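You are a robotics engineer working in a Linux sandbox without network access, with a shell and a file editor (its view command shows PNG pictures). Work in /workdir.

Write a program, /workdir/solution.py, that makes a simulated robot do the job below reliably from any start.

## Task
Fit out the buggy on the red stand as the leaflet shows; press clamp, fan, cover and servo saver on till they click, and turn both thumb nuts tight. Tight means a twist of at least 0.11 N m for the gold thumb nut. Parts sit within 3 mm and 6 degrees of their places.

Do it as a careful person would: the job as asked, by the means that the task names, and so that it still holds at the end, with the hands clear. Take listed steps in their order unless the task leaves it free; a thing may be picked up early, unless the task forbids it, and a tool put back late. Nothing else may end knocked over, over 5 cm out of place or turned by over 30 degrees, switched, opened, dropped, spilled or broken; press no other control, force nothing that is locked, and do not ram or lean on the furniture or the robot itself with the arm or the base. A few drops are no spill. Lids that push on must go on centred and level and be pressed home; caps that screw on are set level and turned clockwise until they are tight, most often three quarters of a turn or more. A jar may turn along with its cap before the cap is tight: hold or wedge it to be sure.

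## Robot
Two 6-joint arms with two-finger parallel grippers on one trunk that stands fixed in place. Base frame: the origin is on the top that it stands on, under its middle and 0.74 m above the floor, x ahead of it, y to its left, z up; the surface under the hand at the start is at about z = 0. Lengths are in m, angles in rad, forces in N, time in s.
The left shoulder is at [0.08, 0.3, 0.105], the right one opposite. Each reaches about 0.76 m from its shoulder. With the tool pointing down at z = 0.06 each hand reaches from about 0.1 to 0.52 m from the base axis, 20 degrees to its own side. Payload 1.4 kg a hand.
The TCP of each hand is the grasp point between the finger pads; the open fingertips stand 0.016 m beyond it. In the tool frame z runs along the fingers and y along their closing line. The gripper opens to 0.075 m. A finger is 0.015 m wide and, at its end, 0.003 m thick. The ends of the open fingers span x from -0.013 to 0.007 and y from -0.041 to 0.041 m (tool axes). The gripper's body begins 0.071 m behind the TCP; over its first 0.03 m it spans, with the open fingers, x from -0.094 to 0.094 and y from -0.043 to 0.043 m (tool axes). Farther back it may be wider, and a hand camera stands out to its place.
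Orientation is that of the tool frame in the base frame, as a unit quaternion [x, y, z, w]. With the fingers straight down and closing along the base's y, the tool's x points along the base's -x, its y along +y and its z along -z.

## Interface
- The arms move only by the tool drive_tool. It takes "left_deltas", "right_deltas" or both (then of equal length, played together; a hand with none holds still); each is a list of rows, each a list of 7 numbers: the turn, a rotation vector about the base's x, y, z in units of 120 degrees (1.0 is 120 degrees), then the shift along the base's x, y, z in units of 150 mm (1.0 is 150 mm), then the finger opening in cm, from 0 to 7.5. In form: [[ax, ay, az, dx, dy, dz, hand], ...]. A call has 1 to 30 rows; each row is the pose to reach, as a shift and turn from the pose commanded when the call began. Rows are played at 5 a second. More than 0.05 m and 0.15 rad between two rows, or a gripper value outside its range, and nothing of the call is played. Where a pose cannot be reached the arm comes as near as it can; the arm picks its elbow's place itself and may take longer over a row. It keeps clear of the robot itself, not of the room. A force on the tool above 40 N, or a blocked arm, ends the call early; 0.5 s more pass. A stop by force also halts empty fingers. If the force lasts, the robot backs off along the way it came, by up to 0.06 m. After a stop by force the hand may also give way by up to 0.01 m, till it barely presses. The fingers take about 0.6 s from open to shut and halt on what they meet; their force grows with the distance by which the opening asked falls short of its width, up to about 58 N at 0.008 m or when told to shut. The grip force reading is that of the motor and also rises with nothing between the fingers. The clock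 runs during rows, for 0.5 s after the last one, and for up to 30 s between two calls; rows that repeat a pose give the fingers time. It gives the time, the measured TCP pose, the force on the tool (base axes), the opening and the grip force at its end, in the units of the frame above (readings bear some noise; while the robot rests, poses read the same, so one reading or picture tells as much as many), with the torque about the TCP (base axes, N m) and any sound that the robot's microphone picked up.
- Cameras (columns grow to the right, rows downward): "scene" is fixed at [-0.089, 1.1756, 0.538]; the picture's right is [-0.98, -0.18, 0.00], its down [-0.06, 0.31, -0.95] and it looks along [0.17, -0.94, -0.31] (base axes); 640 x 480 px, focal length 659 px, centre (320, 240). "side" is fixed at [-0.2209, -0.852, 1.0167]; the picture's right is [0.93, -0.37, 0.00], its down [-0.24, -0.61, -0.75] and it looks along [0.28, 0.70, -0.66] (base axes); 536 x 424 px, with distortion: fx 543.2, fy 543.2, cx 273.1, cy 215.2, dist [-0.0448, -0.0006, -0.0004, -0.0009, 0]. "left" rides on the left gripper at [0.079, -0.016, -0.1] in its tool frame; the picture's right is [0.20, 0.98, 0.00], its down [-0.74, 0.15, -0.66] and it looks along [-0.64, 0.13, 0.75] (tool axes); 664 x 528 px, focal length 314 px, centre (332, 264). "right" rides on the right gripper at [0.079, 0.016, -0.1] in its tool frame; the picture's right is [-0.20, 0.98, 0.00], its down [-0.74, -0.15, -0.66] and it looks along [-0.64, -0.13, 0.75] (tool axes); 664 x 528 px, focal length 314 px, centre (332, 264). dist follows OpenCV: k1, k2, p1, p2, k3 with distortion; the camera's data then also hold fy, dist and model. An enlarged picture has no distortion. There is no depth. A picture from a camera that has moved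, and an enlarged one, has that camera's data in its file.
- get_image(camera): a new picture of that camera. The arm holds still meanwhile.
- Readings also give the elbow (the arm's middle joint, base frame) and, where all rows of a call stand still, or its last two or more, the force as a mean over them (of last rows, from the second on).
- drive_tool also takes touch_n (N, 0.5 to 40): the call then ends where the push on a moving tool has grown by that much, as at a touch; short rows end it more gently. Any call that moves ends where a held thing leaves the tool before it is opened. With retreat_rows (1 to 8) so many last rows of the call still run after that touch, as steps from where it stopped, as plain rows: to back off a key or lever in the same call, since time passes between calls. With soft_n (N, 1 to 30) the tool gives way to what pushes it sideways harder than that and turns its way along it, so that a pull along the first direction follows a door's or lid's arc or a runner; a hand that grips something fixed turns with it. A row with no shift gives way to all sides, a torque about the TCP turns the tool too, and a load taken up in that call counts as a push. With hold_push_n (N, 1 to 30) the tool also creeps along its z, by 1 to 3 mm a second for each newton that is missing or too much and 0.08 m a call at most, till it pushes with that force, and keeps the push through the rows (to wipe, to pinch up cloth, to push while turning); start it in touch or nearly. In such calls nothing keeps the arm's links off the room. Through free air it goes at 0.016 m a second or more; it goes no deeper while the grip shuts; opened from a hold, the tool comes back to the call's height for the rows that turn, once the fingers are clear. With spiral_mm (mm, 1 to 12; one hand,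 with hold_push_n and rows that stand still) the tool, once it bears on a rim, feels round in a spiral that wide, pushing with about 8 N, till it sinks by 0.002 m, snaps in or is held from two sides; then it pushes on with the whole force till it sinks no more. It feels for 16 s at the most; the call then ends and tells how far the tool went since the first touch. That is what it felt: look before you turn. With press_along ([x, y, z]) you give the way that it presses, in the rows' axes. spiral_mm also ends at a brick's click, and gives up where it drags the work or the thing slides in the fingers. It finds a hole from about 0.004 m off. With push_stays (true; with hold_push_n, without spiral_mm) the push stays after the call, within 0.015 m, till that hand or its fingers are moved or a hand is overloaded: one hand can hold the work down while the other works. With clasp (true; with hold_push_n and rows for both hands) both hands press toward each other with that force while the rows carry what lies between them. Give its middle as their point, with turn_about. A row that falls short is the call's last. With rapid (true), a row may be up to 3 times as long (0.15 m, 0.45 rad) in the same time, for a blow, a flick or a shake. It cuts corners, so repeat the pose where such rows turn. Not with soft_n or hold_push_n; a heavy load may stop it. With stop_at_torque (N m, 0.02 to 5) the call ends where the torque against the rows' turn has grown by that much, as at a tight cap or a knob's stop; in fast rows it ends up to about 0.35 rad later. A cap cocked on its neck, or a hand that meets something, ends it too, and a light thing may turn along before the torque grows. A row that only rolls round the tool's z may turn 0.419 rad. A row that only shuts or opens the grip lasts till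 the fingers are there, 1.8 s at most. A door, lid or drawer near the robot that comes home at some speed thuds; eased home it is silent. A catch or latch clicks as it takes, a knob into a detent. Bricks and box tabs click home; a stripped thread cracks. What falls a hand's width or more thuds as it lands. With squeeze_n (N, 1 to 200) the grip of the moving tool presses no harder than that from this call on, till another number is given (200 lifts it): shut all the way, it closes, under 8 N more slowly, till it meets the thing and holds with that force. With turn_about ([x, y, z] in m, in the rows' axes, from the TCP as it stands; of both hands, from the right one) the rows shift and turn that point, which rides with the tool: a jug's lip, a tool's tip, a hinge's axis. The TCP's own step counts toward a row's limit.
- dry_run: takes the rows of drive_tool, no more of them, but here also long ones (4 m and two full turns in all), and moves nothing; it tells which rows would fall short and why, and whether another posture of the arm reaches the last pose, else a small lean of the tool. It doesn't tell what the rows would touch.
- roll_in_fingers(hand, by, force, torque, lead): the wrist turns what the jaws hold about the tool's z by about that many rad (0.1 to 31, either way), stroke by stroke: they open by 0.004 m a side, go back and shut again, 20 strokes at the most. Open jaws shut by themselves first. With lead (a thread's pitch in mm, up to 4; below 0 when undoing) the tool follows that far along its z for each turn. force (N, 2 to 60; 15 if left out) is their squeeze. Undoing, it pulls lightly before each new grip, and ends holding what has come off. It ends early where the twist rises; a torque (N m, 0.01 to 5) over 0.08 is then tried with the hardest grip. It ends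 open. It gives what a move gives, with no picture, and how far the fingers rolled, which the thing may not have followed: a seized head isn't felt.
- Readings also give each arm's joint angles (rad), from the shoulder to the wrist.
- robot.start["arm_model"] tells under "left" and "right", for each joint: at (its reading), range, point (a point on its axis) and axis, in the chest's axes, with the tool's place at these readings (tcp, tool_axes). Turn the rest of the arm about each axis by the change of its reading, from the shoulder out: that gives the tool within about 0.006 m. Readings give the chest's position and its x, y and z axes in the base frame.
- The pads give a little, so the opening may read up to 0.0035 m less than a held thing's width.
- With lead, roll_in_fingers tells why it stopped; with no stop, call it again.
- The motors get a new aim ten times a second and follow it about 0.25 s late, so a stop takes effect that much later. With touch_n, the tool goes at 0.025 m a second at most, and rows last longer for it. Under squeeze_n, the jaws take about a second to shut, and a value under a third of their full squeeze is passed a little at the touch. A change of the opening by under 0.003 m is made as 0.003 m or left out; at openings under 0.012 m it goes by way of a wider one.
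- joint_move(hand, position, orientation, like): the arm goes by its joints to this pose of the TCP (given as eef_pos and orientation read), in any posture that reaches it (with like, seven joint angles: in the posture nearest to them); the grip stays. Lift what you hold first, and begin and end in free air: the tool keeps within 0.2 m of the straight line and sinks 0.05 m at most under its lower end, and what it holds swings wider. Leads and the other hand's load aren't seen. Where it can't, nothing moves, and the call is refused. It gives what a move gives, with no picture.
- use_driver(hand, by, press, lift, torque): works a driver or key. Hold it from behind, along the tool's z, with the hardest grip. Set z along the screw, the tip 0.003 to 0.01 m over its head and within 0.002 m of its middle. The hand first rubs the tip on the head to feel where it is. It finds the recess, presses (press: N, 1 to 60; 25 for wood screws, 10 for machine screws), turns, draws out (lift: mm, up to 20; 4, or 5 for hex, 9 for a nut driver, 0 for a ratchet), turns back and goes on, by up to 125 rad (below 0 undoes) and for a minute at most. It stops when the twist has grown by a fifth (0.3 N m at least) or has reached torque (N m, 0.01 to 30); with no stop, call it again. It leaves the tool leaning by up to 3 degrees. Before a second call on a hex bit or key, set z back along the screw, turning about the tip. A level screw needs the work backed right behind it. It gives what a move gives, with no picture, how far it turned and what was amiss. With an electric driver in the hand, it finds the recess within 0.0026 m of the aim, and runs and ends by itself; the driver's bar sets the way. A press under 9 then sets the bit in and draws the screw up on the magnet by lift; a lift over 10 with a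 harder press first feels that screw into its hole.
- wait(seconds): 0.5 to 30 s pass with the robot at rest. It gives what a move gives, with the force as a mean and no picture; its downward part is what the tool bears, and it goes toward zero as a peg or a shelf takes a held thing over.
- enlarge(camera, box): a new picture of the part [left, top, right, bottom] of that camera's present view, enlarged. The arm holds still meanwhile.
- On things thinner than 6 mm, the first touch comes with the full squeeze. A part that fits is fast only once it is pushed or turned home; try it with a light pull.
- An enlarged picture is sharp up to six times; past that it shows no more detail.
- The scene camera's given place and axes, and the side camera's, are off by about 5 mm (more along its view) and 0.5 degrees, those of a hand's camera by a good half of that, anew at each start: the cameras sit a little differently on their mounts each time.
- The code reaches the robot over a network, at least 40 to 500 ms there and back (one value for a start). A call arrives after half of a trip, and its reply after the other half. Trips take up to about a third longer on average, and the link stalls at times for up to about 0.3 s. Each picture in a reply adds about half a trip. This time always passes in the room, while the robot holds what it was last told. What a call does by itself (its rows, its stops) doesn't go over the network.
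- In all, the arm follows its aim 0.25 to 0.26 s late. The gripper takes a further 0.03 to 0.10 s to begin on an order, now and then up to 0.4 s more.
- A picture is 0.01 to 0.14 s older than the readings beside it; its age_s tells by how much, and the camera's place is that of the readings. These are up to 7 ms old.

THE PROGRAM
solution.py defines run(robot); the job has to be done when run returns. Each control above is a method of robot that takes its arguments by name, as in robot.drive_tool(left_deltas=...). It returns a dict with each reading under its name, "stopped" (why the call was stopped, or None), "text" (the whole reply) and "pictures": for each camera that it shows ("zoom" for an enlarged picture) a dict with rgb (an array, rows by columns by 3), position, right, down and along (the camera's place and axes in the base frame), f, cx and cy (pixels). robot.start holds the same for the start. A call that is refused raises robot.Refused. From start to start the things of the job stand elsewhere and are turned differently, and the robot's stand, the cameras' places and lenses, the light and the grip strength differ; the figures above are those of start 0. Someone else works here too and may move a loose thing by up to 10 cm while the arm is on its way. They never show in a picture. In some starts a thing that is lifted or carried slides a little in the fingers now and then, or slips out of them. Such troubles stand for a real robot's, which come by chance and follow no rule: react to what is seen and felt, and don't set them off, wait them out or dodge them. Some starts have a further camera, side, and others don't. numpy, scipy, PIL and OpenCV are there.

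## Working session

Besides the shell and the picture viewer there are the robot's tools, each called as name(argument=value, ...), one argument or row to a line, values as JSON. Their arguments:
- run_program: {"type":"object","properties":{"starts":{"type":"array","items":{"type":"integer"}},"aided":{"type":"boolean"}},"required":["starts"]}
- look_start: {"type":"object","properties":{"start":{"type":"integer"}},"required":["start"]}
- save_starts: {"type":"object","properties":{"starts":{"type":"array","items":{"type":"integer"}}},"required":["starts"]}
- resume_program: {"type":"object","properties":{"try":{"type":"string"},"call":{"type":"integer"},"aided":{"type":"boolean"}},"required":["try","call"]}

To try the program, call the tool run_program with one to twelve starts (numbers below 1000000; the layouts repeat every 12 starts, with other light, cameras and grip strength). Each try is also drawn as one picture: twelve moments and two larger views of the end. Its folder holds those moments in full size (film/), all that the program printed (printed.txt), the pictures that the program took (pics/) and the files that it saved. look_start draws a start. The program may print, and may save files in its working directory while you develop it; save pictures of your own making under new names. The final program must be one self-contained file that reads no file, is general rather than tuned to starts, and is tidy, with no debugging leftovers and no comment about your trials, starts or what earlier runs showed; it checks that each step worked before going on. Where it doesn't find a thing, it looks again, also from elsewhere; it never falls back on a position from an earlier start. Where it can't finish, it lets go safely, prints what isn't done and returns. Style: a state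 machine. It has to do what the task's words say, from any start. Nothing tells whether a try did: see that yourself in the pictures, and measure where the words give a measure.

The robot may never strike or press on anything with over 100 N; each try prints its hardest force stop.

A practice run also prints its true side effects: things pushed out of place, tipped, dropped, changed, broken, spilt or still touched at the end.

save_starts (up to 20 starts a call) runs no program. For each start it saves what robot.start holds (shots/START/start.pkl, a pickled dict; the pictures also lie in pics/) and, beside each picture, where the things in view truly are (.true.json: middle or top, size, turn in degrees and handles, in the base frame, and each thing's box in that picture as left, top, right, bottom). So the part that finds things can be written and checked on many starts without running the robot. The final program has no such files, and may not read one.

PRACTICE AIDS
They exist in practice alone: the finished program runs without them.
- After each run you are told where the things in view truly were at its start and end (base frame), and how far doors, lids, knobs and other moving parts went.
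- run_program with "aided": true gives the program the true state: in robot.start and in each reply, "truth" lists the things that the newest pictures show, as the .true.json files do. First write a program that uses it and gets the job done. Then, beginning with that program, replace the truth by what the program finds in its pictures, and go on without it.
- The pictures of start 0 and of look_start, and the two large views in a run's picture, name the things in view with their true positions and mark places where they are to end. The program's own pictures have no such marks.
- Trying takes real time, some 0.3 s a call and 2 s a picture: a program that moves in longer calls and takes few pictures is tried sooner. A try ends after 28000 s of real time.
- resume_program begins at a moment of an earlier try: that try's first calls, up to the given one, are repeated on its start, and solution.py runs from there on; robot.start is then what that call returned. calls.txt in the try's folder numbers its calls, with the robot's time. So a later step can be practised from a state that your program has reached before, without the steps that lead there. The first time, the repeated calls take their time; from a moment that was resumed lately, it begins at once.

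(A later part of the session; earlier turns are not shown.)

```bash
cd /workdir; cat src/s5_planning.py src/s6_arm.py
```

```text
from s3_models import *  # DEV
from s4_vision import *  # DEV

# ----------------------------------------------------------------------------------------------------------------------
# Room for the arms
# ----------------------------------------------------------------------------------------------------------------------
def distance_to(things, points, reach=FIELD_REACH):
    """Distance of points from the nearest of some (shape, pose) pairs, up to reach."""
    flat_points = points.reshape(-1, 3)
    distance = np.full(len(flat_points), reach)
    low, high = flat_points.min(0) - reach, flat_points.max(0) + reach
    for shape, where in things:
        middle, half = apply(where, shape.middle), np.abs(where[:3, :3]) @ (shape.high - shape.low) / 2
        if (middle + half < low).any() or (middle - half > high).any():
            continue
        near = np.nonzero(np.abs(flat_points[:, 1] - middle[1]) < half[1] + reach)[0]
        near = near[(np.abs(flat_points[near] - middle) < half + reach).all(1)]
        if len(near):
            distance[near] = np.minimum(distance[near], shape.distance(apply(inv(where), flat_points[near])))
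    return distance.reshape(points.shape[:-1])


def placed(frames, spheres):
    """Spheres given in a frame, for each of a stack of such frames."""
    centres = apply(frames, spheres[:, :3])
    return np.concatenate([centres, np.broadcast_to(spheres[:, 3:], centres.shape[:-1] + (1,))], -1)


def sphere_gap(a, b):
    """The least gap between two sets of spheres, for each of a stack."""
    squares = ((a[..., :3] ** 2).sum(-1)[..., :, None] + (b[..., :3] ** 2).sum(-1)[..., None, :]
               - 2 * a[..., :3] @ np.swapaxes(b[..., :3], -1, -2))
    return (np.sqrt(np.maximum(squares, 0)) - a[..., :, None, 3] - b[..., None, :, 3]).min((-1, -2))


def finger_cloud(gap):
    one = FINGER_POINTS + Y * gap / 2
    return np.vstack([one, one * (1, -1, 1)])


def finger_spheres(gap):
    rows = [((0, 2, 12), (0, 6, -14), 9), ((-14, 4, -2), (-24, 6, -14), 9), ((-4, 10, -28), (-34, 10, -28), 15),
            ((-6, 14, -54), (-80, 14, -60), 20)]
    one = np.vstack([beads(*row) for row in rows]) + (0, gap / 2, 0, 0)
    return np.vstack([one, one * (1, -1, 1, 1)])


def arm_spheres(hand, frames, gap):
    """Spheres round the links, the palm and the fingers."""
    links = [placed(frames[k], spheres) for k, spheres in LINK_SPHERES]
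    return links + [placed(frames[6], palm_spheres(hand)), placed(frames[6], finger_spheres(gap))]


class Space:
    """Tells how much room an arm has in given postures, with its fingers and what they hold."""

    def __init__(self, arm, things, other, gap, load=None):
        self.arm, self.things, self.other, self.gap = arm, things, other, gap
        self.load = None if load is None else np.c_[load, np.zeros(len(load))]

    def room(self, spheres):
        distance = distance_to(self.things, spheres[..., :3])
        distance[distance > 0.99 * FIELD_REACH] = 1
        return (np.minimum(distance, spheres[..., 2]) - spheres[..., 3]).min(-1)

    def body(self, q):
        """Room round the arm up to the palm; the links are known less well and count as thicker."""
        upper, fore, wrist, neck, palm, fingers = arm_spheres(self.arm.hand, self.arm.frames(q), self.gap)
        links, outer = np.concatenate([fore, wrist, neck], -2), np.concatenate([palm, fingers], -2)
        column = np.array([[*apply(self.arm.base, arm_base(self.arm.hand) - Z * drop), 0.048] for drop in (0, 0.035)])
        own = np.concatenate([upper, np.broadcast_to(column, upper.shape[:-2] + column.shape)], -2)
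        gaps = [self.room(palm), self.room(links) - 0.006, self.room(upper[..., 2:, :]) - 0.006,
                sphere_gap(np.concatenate([neck, outer], -2), own) - 0.004, sphere_gap(outer, fore) - 0.004,
                sphere_gap(np.concatenate([upper, links, outer], -2), self.other) - 0.02]
        return np.min(gaps, 0)

    def fingers(self, tools, gap=None, things=None):
        """Room round the fingers themselves, the table left aside."""
        cloud = finger_cloud(self.gap if gap is None else gap)
        return distance_to(self.things if things is None else things, apply(tools, cloud), 0.02).min(-1)

    def all(self, q):
        """Room for travelling."""
        tools = self.arm.tool(q)
        room = np.minimum(self.body(q), self.room(placed(tools, finger_spheres(self.gap))) + 0.003)
        if self.load is not None:
            load = placed(tools, self.load)
            links = np.concatenate(arm_spheres(self.arm.hand, self.arm.frames(q), 0)[:2], -2)
            room = np.min([room, self.room(load), sphere_gap(load, self.other) - 0.01, sphere_gap(load, links)], 0)
        return room

    def clear_way(self, a, b, ends, margin):
        """Whether the straight way between two postures is free; near the ends of the trip less room will do."""
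        q = np.linspace(a, b, int(joint_span(b - a) / 0.012) + 2)
        need = np.min([np.minimum(margin, room - 0.001 + 0.2 * joint_span(q - end)) for end, room in ends], 0)
        return all((self.all(q[k::4]) >= need[k::4]).all() for k in (2, 0, 1, 3) if len(q) > k)

    def route(self, start, goal, margin=0.022):
        """Postures that lead from start to goal, found by growing a tree from each; None if there is no way."""
        ends = list(zip((start, goal), self.all(np.array([start, goal]))))
        if self.clear_way(start, goal, ends, margin):
            return [start, goal]
        random = np.random.default_rng(0)
        trees = [[[start]], [[goal]]]
        for count in range(900):
            grown, other = trees[count % 2], trees[1 - count % 2]
            centre = (start, goal)[count % 2] if count % 3 else start + random.random() * (goal - start)
            aim = centre + (0, -0.25, -0.1, 0, 0, 0) + random.normal(size=6) * random.uniform(0.05, 0.3 + count / 600)
            aim = np.clip(aim, LOWER + 0.02, UPPER - 0.02)
            branch = min(grown, key=lambda path: joint_span(path[-1] - aim))
            if self.all(aim[None])[0] < margin or not self.clear_way(branch[-1], aim, ends, margin):
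                continue
            grown.append(branch + [aim])
            for path in sorted(other, key=lambda path: joint_span(path[-1] - aim))[:2]:
                if self.clear_way(aim, path[-1], ends, margin):
                    way = grown[-1] + path[::-1]
                    return self.shortened(way[::-1] if count % 2 else way, ends, margin)
        return None

    def shortened(self, way, ends, margin):
        short = [way[0]]
        while len(way) > 1:
            k = next(k for k in range(len(way) - 1, 0, -1) if k == 1 or self.clear_way(way[0], way[k], ends, margin))
            way = way[k:]
            short.append(way[0])
        return short


def joint_span(change):
    """About how far the hand travels for a change of the joints."""
    return norm(change * (0.45, 0.45, 0.35, 0.27, 0.18, 0.12))
from s5_planning import *  # DEV

# ----------------------------------------------------------------------------------------------------------------------
# An arm: its true kinematics, learnt from pictures of the buggy, its motion and its camera
# ----------------------------------------------------------------------------------------------------------------------
OPEN = 0.075
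LINK_WEIGHTS = ((1, 12.2, (0, 0, 0.132)), (2, 8.3, (-0.054, 0, 0.122)), (3, 4.5, (0, 0, 0.055)), (4, 3.4, (0, 0, 0)),
                (5, 5.4, (0.005, 0, 0.07)))
JOINT_LAG = np.array([0.004, 0.014, 0.007, 0.007, 0.010, 0.005])
JOINT_PLAY = np.array([0.002, 0.002, 0.002, 0.003, 0.003, 0.004])
ERROR_SPREAD = np.r_[0.025, 0.025, 0.01, 0.006, 0.008, 0.02,        # the arm's foot: shift and turn
                     0.001, 0.012, 0.012, 0.06, 0.06, 0.06,         # the joints' zeros
                     0.001, 0.002, 0.003, 0.008, 0.008, 0.005,      # the joints' give, rad per N m
                     0.0015, 0.0015, 0.0015, 0.005, 0.005, 0.001]   # the hand on the wrist: shift and turn


class Trouble(Exception):
    """A step did not go as it should."""


class Link:
    """The connection to the robot, with its latest readings."""

    def __init__(self, robot):
        self.robot, self.state = robot, robot.start

    def call(self, name, **arguments):
        try:
            reply = getattr(self.robot, name)(**arguments)
        except self.robot.Refused as refusal:
            raise Trouble(f'{name} was refused: {refusal}') from None
        if 'left_eef_pos' in reply:
            self.state = reply
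        return reply


def camera_of(picture):
    return pose(squared_up(np.array([picture[k] for k in ('right', 'down', 'along')]).T), picture['position'])


def gravity_torques(frames):
    moment, weight, torques = 0, 0, []
    for k, mass, centre in reversed(LINK_WEIGHTS):
        moment, weight = moment + mass * apply(frames[k], centre), weight + mass
        lever, axis = moment - weight * frames[k][..., :3, 3], frames[k][..., :3, JOINT_AXES[k]]
        torques.append(lever[..., 0] * axis[..., 1] - lever[..., 1] * axis[..., 0])
    return np.stack([0 * torques[0]] + torques[::-1], -1)


class Sight:
    """Pictures taken from one posture, and where the camera then stood."""

    def __init__(self, arm, views, q):
        self.arm, self.views, self.q, self.gap = arm, views, q, arm.gap
        self.camera = arm.tool(q) @ arm.mount
        self.located = False

    @property
    def tool(self):
        return self.camera @ inv(self.arm.mount)

    @property
    def hand(self):
        return hand_shape(round(self.gap / MM)), inv(self.arm.mount)

    def seen(self, things):
        """(shape, pose) pairs as the camera has them, and the hand."""
        return [(shape, inv(self.camera) @ where) for shape, where in things] + [self.hand]


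class Arm:
    def __init__(self, link, hand):
        self.link, self.hand = link, hand
        self.origin, self.errors = np.eye(4), np.zeros(len(ERROR_SPREAD))
        self.covariance, self.fixes = np.diag(ERROR_SPREAD ** 2), []
        self.mount, self.gain = camera_mount(hand), np.ones(3)
        self.stated_mount = inv(forward(hand, self.q)) @ camera_of(link.state['pictures'][hand])
        self.command, self.grip = forward(hand, self.q), OPEN

    def reading(self, name):
        return np.array(self.link.state[f'{self.hand}_{name}'], float)

    @property
    def q(self):
        """The joint readings, refined by the finer reading of the tool's place."""
        a, s = self.reading('joint angles'), -SIDE[self.hand]
        q = np.array([s * a[0], a[1], a[3], a[4], s * (a[5] - np.pi / 2), s * a[6]])
        slopes = jacobian(self.hand, q)[:3]
        miss = self.reading('eef_pos') - forward(self.hand, q)[:3, 3]
        return q + slopes.T @ np.linalg.solve(slopes @ slopes.T + 0.02 * np.eye(3), miss)

    @property
    def gap(self):
        return float(self.reading('opening'))

    @property
    def base(self):
        return self.origin @ nudge(self.errors[:6])

    # Kinematics

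    def bend(self, q, errors):
        """How far the true joint angles lie from their readings."""
        return errors[6:12] + errors[12:18] * gravity_torques(link_frames(self.hand, q + errors[6:12]))

    def frames(self, q, errors=None):
        errors = self.errors if errors is None else errors
        base = self.origin @ nudge(errors[:6])
        frames = [base @ frame for frame in link_frames(self.hand, q + self.bend(q, errors))]
        return frames[:-1] + [frames[-1] @ nudge(errors[18:])]

    def tool(self, q=None):
        return self.frames(self.q if q is None else q)[-1]

    def solve(self, tools):
        """The joint readings at which the tool truly has these poses, and their distance from the limits."""
        true, margin = inverse(self.hand, inv(self.base) @ tools @ inv(nudge(self.errors[18:])))
        q = true - self.errors[6:12]
        for _ in range(2):
            q = true - self.bend(q, self.errors)
        return q, np.minimum(margin, np.minimum(q - LOWER, UPPER - q).min(-1))

    def misses(self, q, buggy, errors):
        """By what step the buggy, seen at these poses in the camera, lies off the world's origin."""
        return step_of(self.frames(q, errors)[-1] @ self.mount @ buggy)

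    def slopes(self, q, buggy):
        here = self.misses(q, buggy, self.errors)
        steps = np.eye(len(self.errors)) * 1e-5
        return here, np.stack([(self.misses(q, buggy, self.errors + step) - here) / 1e-5 for step in steps], -1)

    @staticmethod
    def scatter(slopes):
        """The covariance that the play in the joints leaves."""
        play = slopes[..., 6:12] * JOINT_PLAY
        return play @ np.swapaxes(play, -1, -2) + np.diag(np.square([0.0003] * 3 + [0.001] * 3))

    def doubt(self, sight):
        """The covariance of the world's pose in a sight."""
        slopes = self.slopes(sight.q, inv(sight.camera))[1]
        return slopes @ self.covariance @ slopes.T + self.scatter(slopes)

    def learn(self, q, fit):
        """Adds one sighting of the buggy and fits the arm's errors to all of them."""
        self.fixes.append((q, fit.where, fit.information))
        postures, seen, information = map(np.array, zip(*self.fixes))
        for _ in range(3):
            miss, slopes = self.slopes(postures, seen)
            weight = np.linalg.solve(np.eye(6) + information @ self.scatter(slopes), information)
            if len(self.fixes) > 4:
                weight /= 1 + np.einsum('ni,nij,nj->n', miss, weight, miss)[:, None, None] / 40
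            weighted = np.swapaxes(slopes, 1, 2) @ weight
            self.covariance = np.linalg.inv((weighted @ slopes).sum(0) + np.diag(ERROR_SPREAD ** -2.0))
            self.errors -= self.covariance @ (np.einsum('nij,nj->i', weighted, miss) + self.errors / ERROR_SPREAD ** 2)

    # Motion

    def rows(self, commands, grip=None, **options):
        """Plays joint commands, one to a row, and returns the replies' text."""
        self.grip = self.grip if grip is None else grip
        text = ''
        for first in range(0, len(commands), 30):
            tools = forward(self.hand, np.array(commands[first:first + 30]))
            turns = turn_of(tools[:, :3, :3] @ self.command[:3, :3].T) / (120 * DEG)
            shifts = (tools[:, :3, 3] - self.command[:3, 3]) / 0.15
            rows = np.c_[turns, shifts, np.full(len(tools), np.clip(self.grip, 0, OPEN) * 100)]
            reply = self.link.call('drive_tool', **{f'{self.hand}_deltas': rows.tolist()}, **options)
            self.command, text = tools[-1], text + reply['text']
            if reply['stopped']:
                self.command = forward(self.hand, self.q)
                raise Trouble(f'the {self.hand} arm stopped: {reply["stopped"]}')
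        return text

    def spaced(self, commands, step=0.045):
        """Commands on the way through the given ones, close enough together for rows."""
        last, out = inverse(self.hand, self.command)[0], []
        for q in commands:
            for count in itertools.count(1):
                way = np.linspace(last, q, count + 1)
                tools = forward(self.hand, way)
                distance, angle = apart(tools[:-1], tools[1:])
                if distance.max() < step and angle.max() < 0.14:
                    break
            out += list(way[1:])
            last = q
        return out

    def follow(self, way, step=0.045, **options):
        """Moves through postures, leading each joint by as much as its friction makes it trail."""
        way = np.array([self.q, *way])
        lead = JOINT_LAG * np.clip(np.diff(way, axis=0) / 0.003, -1, 1)
        return self.rows(self.spaced(way[1:] + lead, step), **options)

    def hold(self, rows=1, **options):
        return self.rows([inverse(self.hand, self.command)[0]] * rows, **options)

    # Pictures

    def picture(self, box=None):
        if box is None:
            return self.link.call('get_image', camera=self.hand)['pictures'][self.hand]
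        return self.link.call('enlarge', camera=self.hand, box=[float(v) for v in box])['pictures']['zoom']

    def look(self, boxes=(None,)):
        pictures = [self.picture(box) for box in boxes]
        q = inverse(self.hand, camera_of(pictures[0]) @ inv(self.stated_mount))[0]
        return Sight(self, [View(picture, self.gain) for picture in pictures], q)


LENS = np.array([332, 264, 313.8])


def box_round(points, least=2.0, most=5.0):
    """The box of a hand camera's picture that shows points given in the camera's frame, enlarged within bounds."""
    pixels = points[:, :2] / np.maximum(points[:, 2:], 0.02) * LENS[2] + LENS[:2]
    low, high = pixels.min(0), pixels.max(0)
    half = LENS[:2] / np.clip((2 * LENS[:2] / (high - low + 1)).min(), least, most)
    middle = np.clip((low + high) / 2, half, 2 * LENS[:2] - half)
    return [*(middle - half), *(middle + half)]


def cameras_facing(target, distances, elevations, azimuths, pixel=(332, 115)):
    """Camera poses, in every spin, that show the target at a given pixel."""
    distance, elevation, azimuth, spin = [
        a.ravel() for a in np.meshgrid(distances, elevations, azimuths, np.arange(24) * 15 * DEG)]
    ray = unit(np.r_[pixel - LENS[:2], LENS[2]])
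    to_axis = turn(unit(np.cross(ray, Z)) * np.arccos(ray[2]))
    aim = rot(2, azimuth) @ rot(1, -np.pi / 2 - elevation)
    return pose(aim @ rot(2, spin) @ to_axis, target - distance[:, None] * aim[:, :, 2])
```

```bash
cd /workdir; cat dev/x.py dev/t2.py dev/p0.py dev/p1.py dev/f1.py; cat solution.py
```

```text
"""experiment helpers on top of src"""
import sys,os,pickle,time
sys.path[:0]=['/workdir/src','/workdir/dev']
from s6_arm import *
from f1 import BB
np.set_printoptions(precision=4,suppress=True,linewidth=170)
def start_no(): return int(os.getcwd().split('start')[-1])
class LogLink(Link):
    def __init__(s,robot): super().__init__(robot);s.log=[];s.arms={};s.npic=0
    def call(s,name,**k):
        t=time.time();r=super().call(name,**k)
        s.log.append(dict(n=len(s.log)+1,name=name,args=k,r={a:b for a,b in r.items() if a!='pictures'},cmd={h:a.command.copy() for h,a in s.arms.items()},last={a:b for a,b in s.state.items() if a not in('pictures','truth')},dt=time.time()-t))
        return r
    def save(s): pickle.dump(s.log,open('log.pkl','wb'))
def setup(robot):
    L=LogLink(robot);A={h:Arm(L,h) for h in HANDS};L.arms=A;O=inv(BB(start_no()))
    for a in A.values(): a.origin=O
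    things=[(BUGGY,np.eye(4)),(FURNITURE,np.eye(4)),(MAST,O)]+[(ARM_FOOT,O@flat(.06,.3*s)) for s in(1,-1)]
    return L,A,things
def space(A,h,things,gap=OPEN,load=None):
    o=A['right' if h=='left' else 'left'];return Space(A[h],things,np.vstack(arm_spheres(o.hand,o.frames(o.q),OPEN)),gap,load)
def best_view(a,sp,cams,margin=.03,rand=None):
    q,m=a.solve(cams@inv(a.mount));q=q[m>.06]
    if not len(q): return None
    cost=joint_span(q-a.q)+.1*q[:,4]**2 if rand is None else rand.random(len(q))
    q=q[np.argsort(cost)][:300];ok=sp.all(q)>margin
    return q[ok][0] if ok.any() else None
def go(a,sp,q,margin=.025):
    w=sp.route(a.q,q,margin)
    if w is None: print('no route');return False
    a.follow(w[1:]);return True
def mount_fit(a,sight):
    sh=hand_shape(round(sight.gap/MM));g=inv(camera_mount(a.hand))
    c=sorted([best_shift(sight.views[0],sh,shifted(g,Z*d*MM),reach=20) for d in(-9,-6,-3,0,3,6,9)],key=lambda x:-x[1])[:3]
    f=max([Fit(sight.views,sh,g,[.004]*3+[.006]*3,(),(12,6,3,3),start=w) for w,_ in c],key=lambda f:f.score);a.mount=inv(f.where);return f.score
def register(a,s,learn=True):
    g=inv(s.camera);C=a.doubt(s);o=[s.hand];best=None
    if len(a.fixes)<3:
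        m=unit(apply(g,BUGGY.middle))
        c=sorted([best_shift(s.views[0],BUGGY,pose(turn(m*k*2.5*DEG))@g,o,reach=60) for k in range(-4,5)],key=lambda x:-x[1])[:3]
    else: c=[best_shift(s.views[0],BUGGY,g,o,reach=24)]
    for w,sc in c:
        f=Fit(s.views,BUGGY,g,C*9,o,(16,10,6,3,3),start=w)
        if best is None or f.score>best.score: best=f
        if f.score>.7: break
    if best.score>.6:
        if learn: a.learn(s.q,best)
        s.camera=inv(best.where);s.located=True
    return best
from t2 import load,bright,draw,drawfit,ortho,mont,bundle,mk
import glob
def sights(run):
    """data.pkl entries with their pictures"""
    log=pickle.load(open(run+'/log.pkl','rb'));D=pickle.load(open(run+'/data.pkl','rb'))
    files=[f for f in sorted(glob.glob(run+'/pics/*.png'),key=lambda f:int(os.path.basename(f).split('_')[0])) if not os.path.basename(f).startswith('000_')]
    of={e['n']:files.pop(0) for e in log if e['name'] in('get_image','enlarge')}
    for d in D:
        n=d['n'];d['files']=[]
        while n in of: d['files'].insert(0,of[n]);n-=1
        d['last']=log[d['n']-1]['last']
    return D
import sys,json,pickle,glob,os,time
sys.path[:0]=['/workdir/src','/workdir/dev']
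from s4_vision import *
from mont import mont
np.set_printoptions(precision=4,suppress=True,linewidth=170)
def load(f):
    p=json.load(open(f[:-4]+'.json'));p={k:(np.array(v) if isinstance(v,list) else v) for k,v in p.items()}
    p['rgb']=cv2.imread(f)[...,::-1].copy();p['file']=f;return p
def camT(p): return pose(squared_up(np.array([p['right'],p['down'],p['along']]).T),p['position'])
def readq(r,h):
    a=r[h+'_joint angles'];s=-1 if h=='left' else 1
    return np.array([s*a[0],a[1],a[3],a[4],s*(a[5]-np.pi/2),s*a[6]])
def readT(r,h): return pose(Rotation.from_quat(r[h+'_orientation']).as_matrix(),r[h+'_eef_pos'])
def bright(rgb,s=1,g=0.7):
    im=(255*np.clip(np.asarray(rgb,float)[...,::-1]/255.,0,1)**g).astype(np.uint8)
    return cv2.resize(im,None,fx=s,fy=s,interpolation=cv2.INTER_CUBIC) if s!=1 else im
def draw(im,view,shape,where,others=(),s=1,col=(0,255,0),allsolids=True):
    """all visible edges as thin dots"""
    if allsolids and shape.exact<len(shape.solids):
        if not hasattr(shape,'full'): shape.full=Shape([(COLOUR_NAMES[c],v/MM) for c,v in zip(shape.colour,shape.solids)])
        shape=shape.full
    ends=shape.corners[shape.edges]
    facing=np.einsum('ijk,ik->ij',shape.normals,inv(where)[:3,3]-ends[:,0])>0
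    seen=apply(where,ends[(facing[:,0]!=facing[:,1])|(facing.all(1)&shape.sharp)])
    L=norm(seen[:,1]-seen[:,0])*view.f*s/np.maximum(seen[:,:,2].mean(1),.04)
    P=np.vstack([a+(b-a)*((np.arange(int(l/3)+1)+.5)/(int(l/3)+1))[:,None] for (a,b),l in zip(seen,L)])
    P=P[(P[:,2]>.01)&view.inside(view.project(P))]
    d=cast([(shape,where),*others],unit(P))[0];P=P[d>norm(P)-0.0004]
    uv=np.rint((view.project(P)+.5)*s-.5).astype(int).clip(0,np.array(im.shape[1::-1])-1)
    im[uv[:,1],uv[:,0]]=col
    return im
def drawfit(im,fit,view,s=1):
    for o,miss,w in fit.matches:
        if o.view is not view: continue
        p=(view.project(apply(fit.where,o.points))+.5)*s-.5
        for a,ww,pl in zip(np.rint(p).astype(int),w,o.plain):
            cv2.circle(im,tuple(int(x) for x in a),1,((255,255,0) if pl else (0,255,0)) if ww>.12 else ((255,0,255) if pl else (0,0,255)),-1)
    return im
def ortho(view,cam,origin,u,v,ur,vr,s=4.0,grid=10,gain=1.0):
    U,V=np.meshgrid(np.arange(ur[0],ur[1],1/s)+.5/s,np.arange(vr[1],vr[0],-1/s)-.5/s)
    P=(np.asarray(origin)+U[...,None]*np.asarray(u)+V[...,None]*np.asarray(v))/1000
    uv=view.project(apply(inv(cam),P.reshape(-1,3))).reshape(U.shape+(2,)).astype(np.float32)
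    im=bright(cv2.remap(view.rgb,uv,None,cv2.INTER_CUBIC)*gain)
    if grid:
        o=im.copy()
        for a in range(int(np.ceil(ur[0]/grid))*grid,int(ur[1]),grid):
            x=int((a-ur[0])*s);cv2.line(o,(x,0),(x,im.shape[0]),(0,255,0) if a%(5*grid) else (0,255,255),1)
        for a in range(int(np.ceil(vr[0]/grid))*grid,int(vr[1]),grid):
            y=int((vr[1]-a)*s);cv2.line(o,(0,y),(im.shape[1],y),(0,255,0) if a%(5*grid) else (0,255,255),1)
        im=cv2.addWeighted(im,.75,o,.25,0)
        st=grid if grid*s>=34 else 2*grid if grid*s>=17 else 5*grid
        for a in range(int(np.ceil(ur[0]/st))*st,int(ur[1]),st): cv2.putText(im,str(a),(int((a-ur[0])*s)-10,12),0,0.38,(0,255,255),1)
        for a in range(int(np.ceil(vr[0]/st))*st,int(vr[1]),st): cv2.putText(im,str(a),(2,int((vr[1]-a)*s)+4),0,0.38,(0,255,255),1)
    return im
def shots(run):
    """groups of pictures taken from one pose: dict(cam, pics, last, truth, cmd)"""
    log=pickle.load(open(run+'/log.pkl','rb'));out=[];cur={};files=[f for f in sorted(glob.glob(run+'/pics/*.png'),key=lambda f:int(os.path.basename(f).split('_')[0])) if not os.path.basename(f).startswith('000_')]
    for e in log:
        if e['name'] not in('get_image','enlarge'): cur={};continue
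        c=e['args']['camera'];f=files.pop(0)
        if c not in cur:
            cur[c]=dict(cam=c,pics=[],last=e['last'],truth={},cmd=e['cmd'],n=e['n']);out.append(cur[c])
        cur[c]['pics'].append(load(f))
        for t in e['r'].get('truth',[]): cur[c]['truth'].setdefault(t['name'],[]).append(t)
    return out
def bundle(builder,params,free,data,iters=3,reaches=(6,3),extra=None,verbose=True):
    """data: list of dict(views, where, others, spread); refines params[free] and each where"""
    from scipy.optimize import least_squares
    for it in range(iters):
        shape=builder(params);rows=[]
        base=shape.corners.copy();dC=[]
        for k in free:
            p=dict(params);p[k]+=0.01;dC.append((builder(p,True)-base)/0.01)
        n=len(free);H=np.eye(n)/4.0**2;g=np.zeros(n);sc=[]
        for d in data:
            f=Fit(d['views'],shape,d.get('guess',d['where']),d.get('spread',[.01]*3+[.05]*3),d.get('others',()),reaches,start=d['where'],count=900);d['where']=f.where;d['fit']=f;sc.append(f.score)
            A=[];b=[];w=[]
            for o,miss,wt in f.matches:
                S=o.slopes(f.where);e=shape.edges[o.edge]
                A.append(np.c_[S,np.array([((c[e[:,0]]*(1-o.t)+c[e[:,1]]*o.t)*S[:,:3]).sum(1) for c in dC]).T]);b.append(miss);w.append(wt)
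            if not A: continue
            A=np.vstack(A);b=np.concatenate(b);w=np.concatenate(w)*.3;M=A.T@(A*w[:,None]);v=A.T@(w*b)
            Pr=np.diag(1/np.square(d.get('spread',[.01]*3+[.05]*3)));K=np.linalg.inv(M[:6,:6]+Pr);v[:6]-=Pr@step_of(inv(d.get('guess',f.where))@f.where)
            H+=M[6:,6:]-M[6:,:6]@K@M[:6,6:];g+=v[6:]-M[6:,:6]@K@v[:6]
        dx=np.linalg.solve(H,g);sd=np.sqrt(np.diag(np.linalg.inv(H)))
        for k,x in zip(free,dx): params[k]+=float(np.clip(x,-1.5,1.5))
        if verbose: print('score',np.mean(sc).round(3),np.min(sc).round(3),'step',np.abs(dx).max().round(3))
    print(', '.join(f'{k}={params[k]:.2f}' + (f'(±{s:.2f})' if s>0.08 else '') for k,s in zip(free,sd)))
def mk(solids,corners,rough=()):
    return np.vstack([c for _,c in list(solids)+list(rough)])*MM if corners else Shape(solids,rough)
from x import *
D=[d for r in('runs/008_start3','runs/009_start7') for d in sights(r) if ('part' in d or 'foot' in d) and not d.update(run=r)]
if __name__=='__main__':
    ims=[]
    for i,d in enumerate(D):
        if i>=int(sys.argv[3]) and any(k in d.get('part',{'name':'foot'})['name'] for k in sys.argv[1].split(',')):
            im=bright(load(d['files'][1])['rgb']);cv2.putText(im,str(i),(5,30),0,1,(0,255,255),2);ims.append(im)
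    print(len(ims));mont(ims,'pics/a.png',int(sys.argv[2]),1920//int(sys.argv[2]))
from p0 import *
def o(p): return type('o',(),p)
def motor(p,c=False):
    g=o(p);at=(0,18)
    return mk([disc('silver',0,36,g.a,25,at),disc('black',0,g.cd,g.c,g.a,at),disc('silver',0,g.bd,25,g.b,at,16),disc('gold',0,g.pd,g.p0,g.p1,at,16)],c,[disc('any',0,3,g.b,g.p0,at,8)])
def esc(p,c=False):
    g=o(p)
    return mk([rounded('black',34,34,(0,g.zb),.6),block('orange',34,34,(g.zb,g.zf))]+tray('orange',0,0,g.i,g.i,(g.zf,g.zt),g.t),c)
def receiver(p,c=False):
    g=o(p)
    return mk([rounded('purple',36,24,(0,g.h),g.r),block('white',(g.l0,g.l1),g.lw,(g.h-.5,g.h+.1)),block('black',(g.c0,g.c1),g.cw,(g.h-.5,g.h+.1))],c)
def servo(p,c=False):
    g=o(p)
    return mk([rounded('black',g.L,g.W,(0,g.h),g.r),block('band',g.L+.1,g.W+.1,(g.b0,g.b1)),block('black',g.el,g.ew,(g.e0,g.e1)),block('white',(g.l0,g.l1),g.lw,(g.h-.5,g.h+.1)),disc('black',2,g.dd,g.h,g.dz,(g.sx,0),20),disc('gold',2,g.sd,g.dz,g.sz,(g.sx,0),16)],c)
def fan(p,c=False):
    g=o(p)
    return mk([rounded('black',28,g.w,(0,g.h),g.r),disc('white',2,g.d,g.h-.5,g.h+.05,sides=20)],c)
def cover(p,c=False):
    g=o(p);return mk([rounded('clear',g.l,g.w,(0,19),g.r)],c)
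def saver(p,c=False):
    g=o(p)
    return mk([disc('white',2,g.d,0,g.h,sides=24),prism('white',[(-g.w0/2,0),(g.w0/2,0),(g.w1/2,g.l),(-g.w1/2,g.l)],2,g.z0,g.h)],c,[disc('any',2,5,g.h,g.h+6,(0,g.l-3.5),10)])
def nut(p,c=False):
    g=o(p);return mk([disc('gold',2,g.d,0,g.h,sides=24)],c,[disc('any',2,6,g.h-.5,g.h+.05,sides=12)])
def pack(p,c=False):
    g=o(p);a=np.linspace(-1,1,9)*np.pi/2;r=g.h/2
    out=[(s*(g.w/2-r+r*np.cos(t)),r+r*np.sin(t)) for t in a for s in(1,-1)]
    return mk([prism('black',out,1,-g.l/2,g.l/2),block('label',g.lw,(g.l0,g.l1),(g.h-.5,g.h+.1)),block('white',g.ww,(g.w0,g.w1),(g.h-.5,g.h+.15))],c)
def strap(p,c=False):
    g=o(p)
    return mk([block('blue',g.w,g.l,(0,g.t)),block('blue',g.hw,g.hl,(g.t,g.h))],c,[block('blue',g.rw,g.rl,(g.t,g.t+g.rh))]+[disc('any',2,8,0,g.t+.05,(0,y),12) for y in(80,-80)])
def clamp(p,c=False):
    g=o(p);a=np.linspace(0,np.pi/2,6);L=g.L/2
    arc=lambda r,t:(r*np.cos(t),g.zc+r*np.sin(t))
    s=[prism('red',[arc(r,t) for r in(g.ri,g.ro) for t in(t0,t1)],0,-L,L) for t0,t1 in zip(a,a[1:])]
    s+=[prism('red',[arc(g.ri,0),arc(g.ro,0),(g.yo,0),(g.yi,0)],0,-L,L)]
    s+=[block('red',g.L,(k*g.fp-g.ft/2,k*g.fp+g.ft/2),(g.zc+np.sqrt(g.ri**2-(k*g.fp)**2)+1,g.h)) for k in(1,2,3)]
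    return mk(mirrored(s,1)+[block('red',g.L,g.ft,(g.zc+g.ri+1,g.h))],c)
M=dict(silver=(motor,dict(a=-22,cd=34,c=-25,bd=11,b=29,pd=11.5,p0=32,p1=39)),orange=(esc,dict(zb=12,zf=20,zt=23,i=29.4,t=1.8)),
 purple=(receiver,dict(h=16,r=1.2,l0=-16,l1=5,lw=21,c0=8,c1=16,cw=20)),banded=(servo,dict(L=40,W=20,r=1,h=35,b0=9.7,b1=21.7,el=54,ew=18,e0=25.5,e1=28,l0=0,l1=18.3,lw=16.5,dd=15,dz=38,sx=-10,sd=5.8,sz=42)),
 fan=(fan,dict(w=28,h=11,r=1.5,d=9)),clear=(cover,dict(l=46,w=34,r=.6)),saver=(saver,dict(d=15,h=12,w0=10,w1=7,l=24,z0=9)),gold=(nut,dict(d=19.6,h=12)),
 pack=(pack,dict(h=24,w=47,l=135,lw=31,l0=-42,l1=42,ww=24,w0=4,w1=39)),strap=(strap,dict(w=20,l=178,t=2.5,hw=11,hl=44,h=14,rw=3,rl=128,rh=2)),
 clamp=(clamp,dict(L=26,zc=8,ri=18.5,ro=21.7,yo=22,yi=19,fp=4.3,ft=1.6,h=34)))
def guess(k,d):
    t=d['part'];O=inv(BB(int(d['run'].split('start')[-1])));c=t['centre']
    if k=='silver': return O@flat(c[0],c[1],0,t['yaw']*DEG)@flat(-.007,0)
    W=O@flat(c[0],c[1],0,(t['yaw']+90)*DEG)
    if k=='saver': return W@flat(0,-.0085)
    if k=='clamp': return W@pose(rot(1,-np.pi/2),(0,0,.013))@flat(0,0,-.017)
    return W
if __name__=='__main__':
    store=pickle.load(open('dev/c7.pkl','rb')) if os.path.exists('dev/c7.pkl') else {}
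    ims=[];mode=sys.argv[2]
    for k in sys.argv[1].split(','):
        b,P=M[k];P={**P,**store.get(k,{})} if mode!='new' else dict(P);exec(sys.argv[3] if len(sys.argv)>3 else '')
        data=[];sh=b(P)
        for i,d in enumerate(D):
            if k not in d.get('part',{'name':''})['name']: continue
            V=[View(load(d['files'][1]))];g=inv(d['camera'])@guess(k,d);oth=[(BUGGY,inv(d['camera'])),(hand_shape(75),inv(d['mount']))]
            w=best_shift(V[0],sh,g,oth,reach=V[0].f*.03)[0];sp=[.002]*3+[.01,.01,.02]
            f=Fit(V,sh,g,sp,oth,(V[0].f*.012,10,5),start=w);data.append(dict(views=V,guess=g,where=f.where,others=oth,spread=sp,i=i,score=f.score))
        print(k,np.array([d['score'] for d in data]).round(2))
        if mode!='show':
            use=[d for d in data if d['score']>.3]
            bundle(b,P,list(P),use,iters=3,reaches=(16,9),verbose=False) if mode=='new' else None
            bundle(b,P,list(P),use,iters=4,reaches=(7,4),verbose=False);print(np.array([d['fit'].score for d in use]).round(2),'depth',np.array([1000*(norm(d['where'][:3,3])-norm(d['guess'][:3,3])) for d in use]).round(1));store[k]=P;sh=b(P)
        for d in sorted(data,key=lambda d:-d['score'])[:3]:
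            im=draw(bright(d['views'][0].rgb),d['views'][0],sh,d['where']);cv2.putText(im,str(d['i']),(5,30),0,1,(0,255,255),2);ims.append(im)
    pickle.dump(store,open('dev/c7.pkl','wb'));mont(ims,'pics/a.png',3,640)
from t2 import *
BC={0:(.27,.054),1:(.32,.304),2:(.27,.054),3:(.32,.054),4:(.27,.054),5:(.32,.204),6:(.32,.104),7:(.32,.304),8:(.32,.104),9:(.27,.054),10:(.27,.054),11:(.27,.054)}
def BB(i): return flat(BC[i%12][0],BC[i%12][1]-.009)
def undist(p):
    if p.get('dist') is None: return p
    K=np.array([[p['f'],0,p['cx']-.5],[0,p['fy'],p['cy']-.5],[0,0,1]]);q=dict(p);q['rgb']=cv2.undistort(p['rgb'],K,p['dist']);return q
def wire(im,p,solids,M,s,col=(0,255,0)):
    sh=Shape(solids);v=View(p);W=inv(camT(p))@M
    for (a,b),sharp,n in zip(sh.edges,sh.sharp,sh.normals):
        f=n@(inv(W)[:3,3]-sh.corners[a])>0
        if not sharp and f[0]==f[1]: continue
        P=apply(W,sh.corners[[a,b]])
        if P[:,2].min()<.05: continue
        u=((v.project(P)+.5)*s).astype(int);cv2.line(im,tuple(map(int,u[0])),tuple(map(int,u[1])),col,1)
FURN=[prism('any',[(220,0),(345,265),(420,0)],1,-190,210),block('any',(146,266),(-463,-343),(0,76)),block('any',(-110,100),(-480,-335),(0,30)),block('any',(-400,420),(-900,350),(-1,0))]
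ROB=[disc('any',2,95,0,35,(-10,0)),rod('any',(-10,0,50),(-200,0,550),36)]+mirrored([block('any',(24,96),(200,400),(0,4)),disc('any',2,76,0,140,(60,300))],1)
if __name__=='__main__':
    exec(sys.argv[1]);ims=[]
    for i,c in L:
        p=undist(load(f'shots/{i}/pics/000_{c}.png'));s=960/p['rgb'].shape[1];im=bright(p['rgb'],s)
        wire(im,p,FURN,BB(i),s);wire(im,p,ROB,np.eye(4),s,(0,0,255))
        st=pickle.load(open(f'shots/{i}/start.pkl','rb'))
        for h in HANDS:
            F=link_frames(h,readq(st,h));u=(View(p).project(apply(inv(camT(p)),np.array([f[:3,3] for f in F])))*s).astype(np.int32);cv2.polylines(im,[u],False,(255,0,255),1)
        ims.append(im)
    mont(ims,'pics/a.png',2,960)
import sys; sys.path.insert(0,'/workdir/dev')
from x import *
def run(robot):
    L,A,things=setup(robot);f=open('out.txt','w');rng=np.random.default_rng(1);data=[]
    truth=[t for t in robot.start['truth'] if 'size' in t and not any(k in t['name'] for k in('boxed','label','chassis'))]
    O=A['left'].origin
    things+=[(Shape([],[block('any',*[1000*v for v in t['size'][:2]],(0,1000*t['foot_top_z'][1]))]),O@flat(*t['centre'][:2],0,t['yaw']*DEG)) for t in truth]
    try:
        park={'left':np.array([.9,-.3,1.2,1.3,0,0]),'right':np.array([-.9,-.3,1.2,1.3,0,0])}
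        for h in HANDS: go(A[h],space(A,h,things),park[h])
        for h in HANDS:
            a=A[h];sp=space(A,h,things)
            for k in range(14):
                if k<2: cams=cameras_facing(np.array([0,0,.05]),[.3,.33],np.radians([65,75,85]),np.radians(np.arange(0,360,30)));q=best_view(a,sp,cams,.05)
                else:
                    cams=cameras_facing(np.array([rng.uniform(-.06,.06),rng.uniform(-.1,.1),.05]),[.17,.2,.24,.3],np.radians([25,40,55,70,85]),np.radians(np.arange(0,360,30)));q=best_view(a,sp,cams,.04 if k<6 else .025,rng)
                t=time.time()
                if q is None or not go(a,sp,q): continue
                t1=time.time();s=a.look([None,[166,0,498,264]])
                if k==0: print('mount',mount_fit(a,s),file=f);s.camera=a.tool(s.q)@a.mount
                pred=s.camera;t2=time.time();fit=register(a,s)
                print(h,k,round(fit.score,2),(step_of(inv(pred)@s.camera)*1000).round(1),'lag',((q-s.q)*1000).round(0),round(t1-t,1),round(time.time()-t2,1),file=f,flush=True)
                data.append(dict(h=h,q=s.q,where=fit.where,info=fit.information,score=fit.score,mount=a.mount,n=len(L.log),goal=q))
            print(h,a.errors*1000,file=f)
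            for t in truth:
                p=apply(O,np.array(t['centre']))
                if not any(k in t['name'] for k in('silver','orange','pack','strap','clamp')) or (h=='right' and t['centre'][1]>.15): continue
                for el,az in [(85,0),(45,0),(45,120),(45,240),(20,60),(20,180),(20,300)]:
                    cams=cameras_facing(p,[.17,.2,.24,.28],np.radians([el-5,el,el+5]),np.radians(az+np.array([-50,-25,0,25,50])))
                    free=np.array([np.isinf(BUGGY.cast(c,unit(p+np.array([[0,0,0],[.01,.01,0],[-.01,-.01,0]])-c))[0]).all() for c in cams[::24,:3,3]]).repeat(24)
                    if not free.any(): continue
                    q=best_view(a,sp,cams[free],.035)
                    if q is None or not go(a,sp,q): continue
                    c=apply(inv(a.tool()@a.mount),p);r=max(t['size'])*.75
                    s=a.look([None,box_round(c+np.array([[r,r,0],[-r,-r,0]]),1.5,6)])
                    data.append(dict(h=h,q=s.q,part=t,camera=s.camera,mount=a.mount,n=len(L.log)))
            for az in range(0,360,45):
                q=best_view(a,sp,cameras_facing(np.array([0,0,.015]),[.22,.26,.3,.34],np.radians([10,14,18]),np.radians(az+np.array([-15,0,15]))),.025)
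                if q is None or not go(a,sp,q): continue
                s=a.look([None,[166,0,498,264]]);data.append(dict(h=h,q=s.q,foot=az,camera=s.camera,mount=a.mount,n=len(L.log)))
            go(a,sp,park[h])
    finally: L.save();pickle.dump(data,open('data.pkl','wb'))
```

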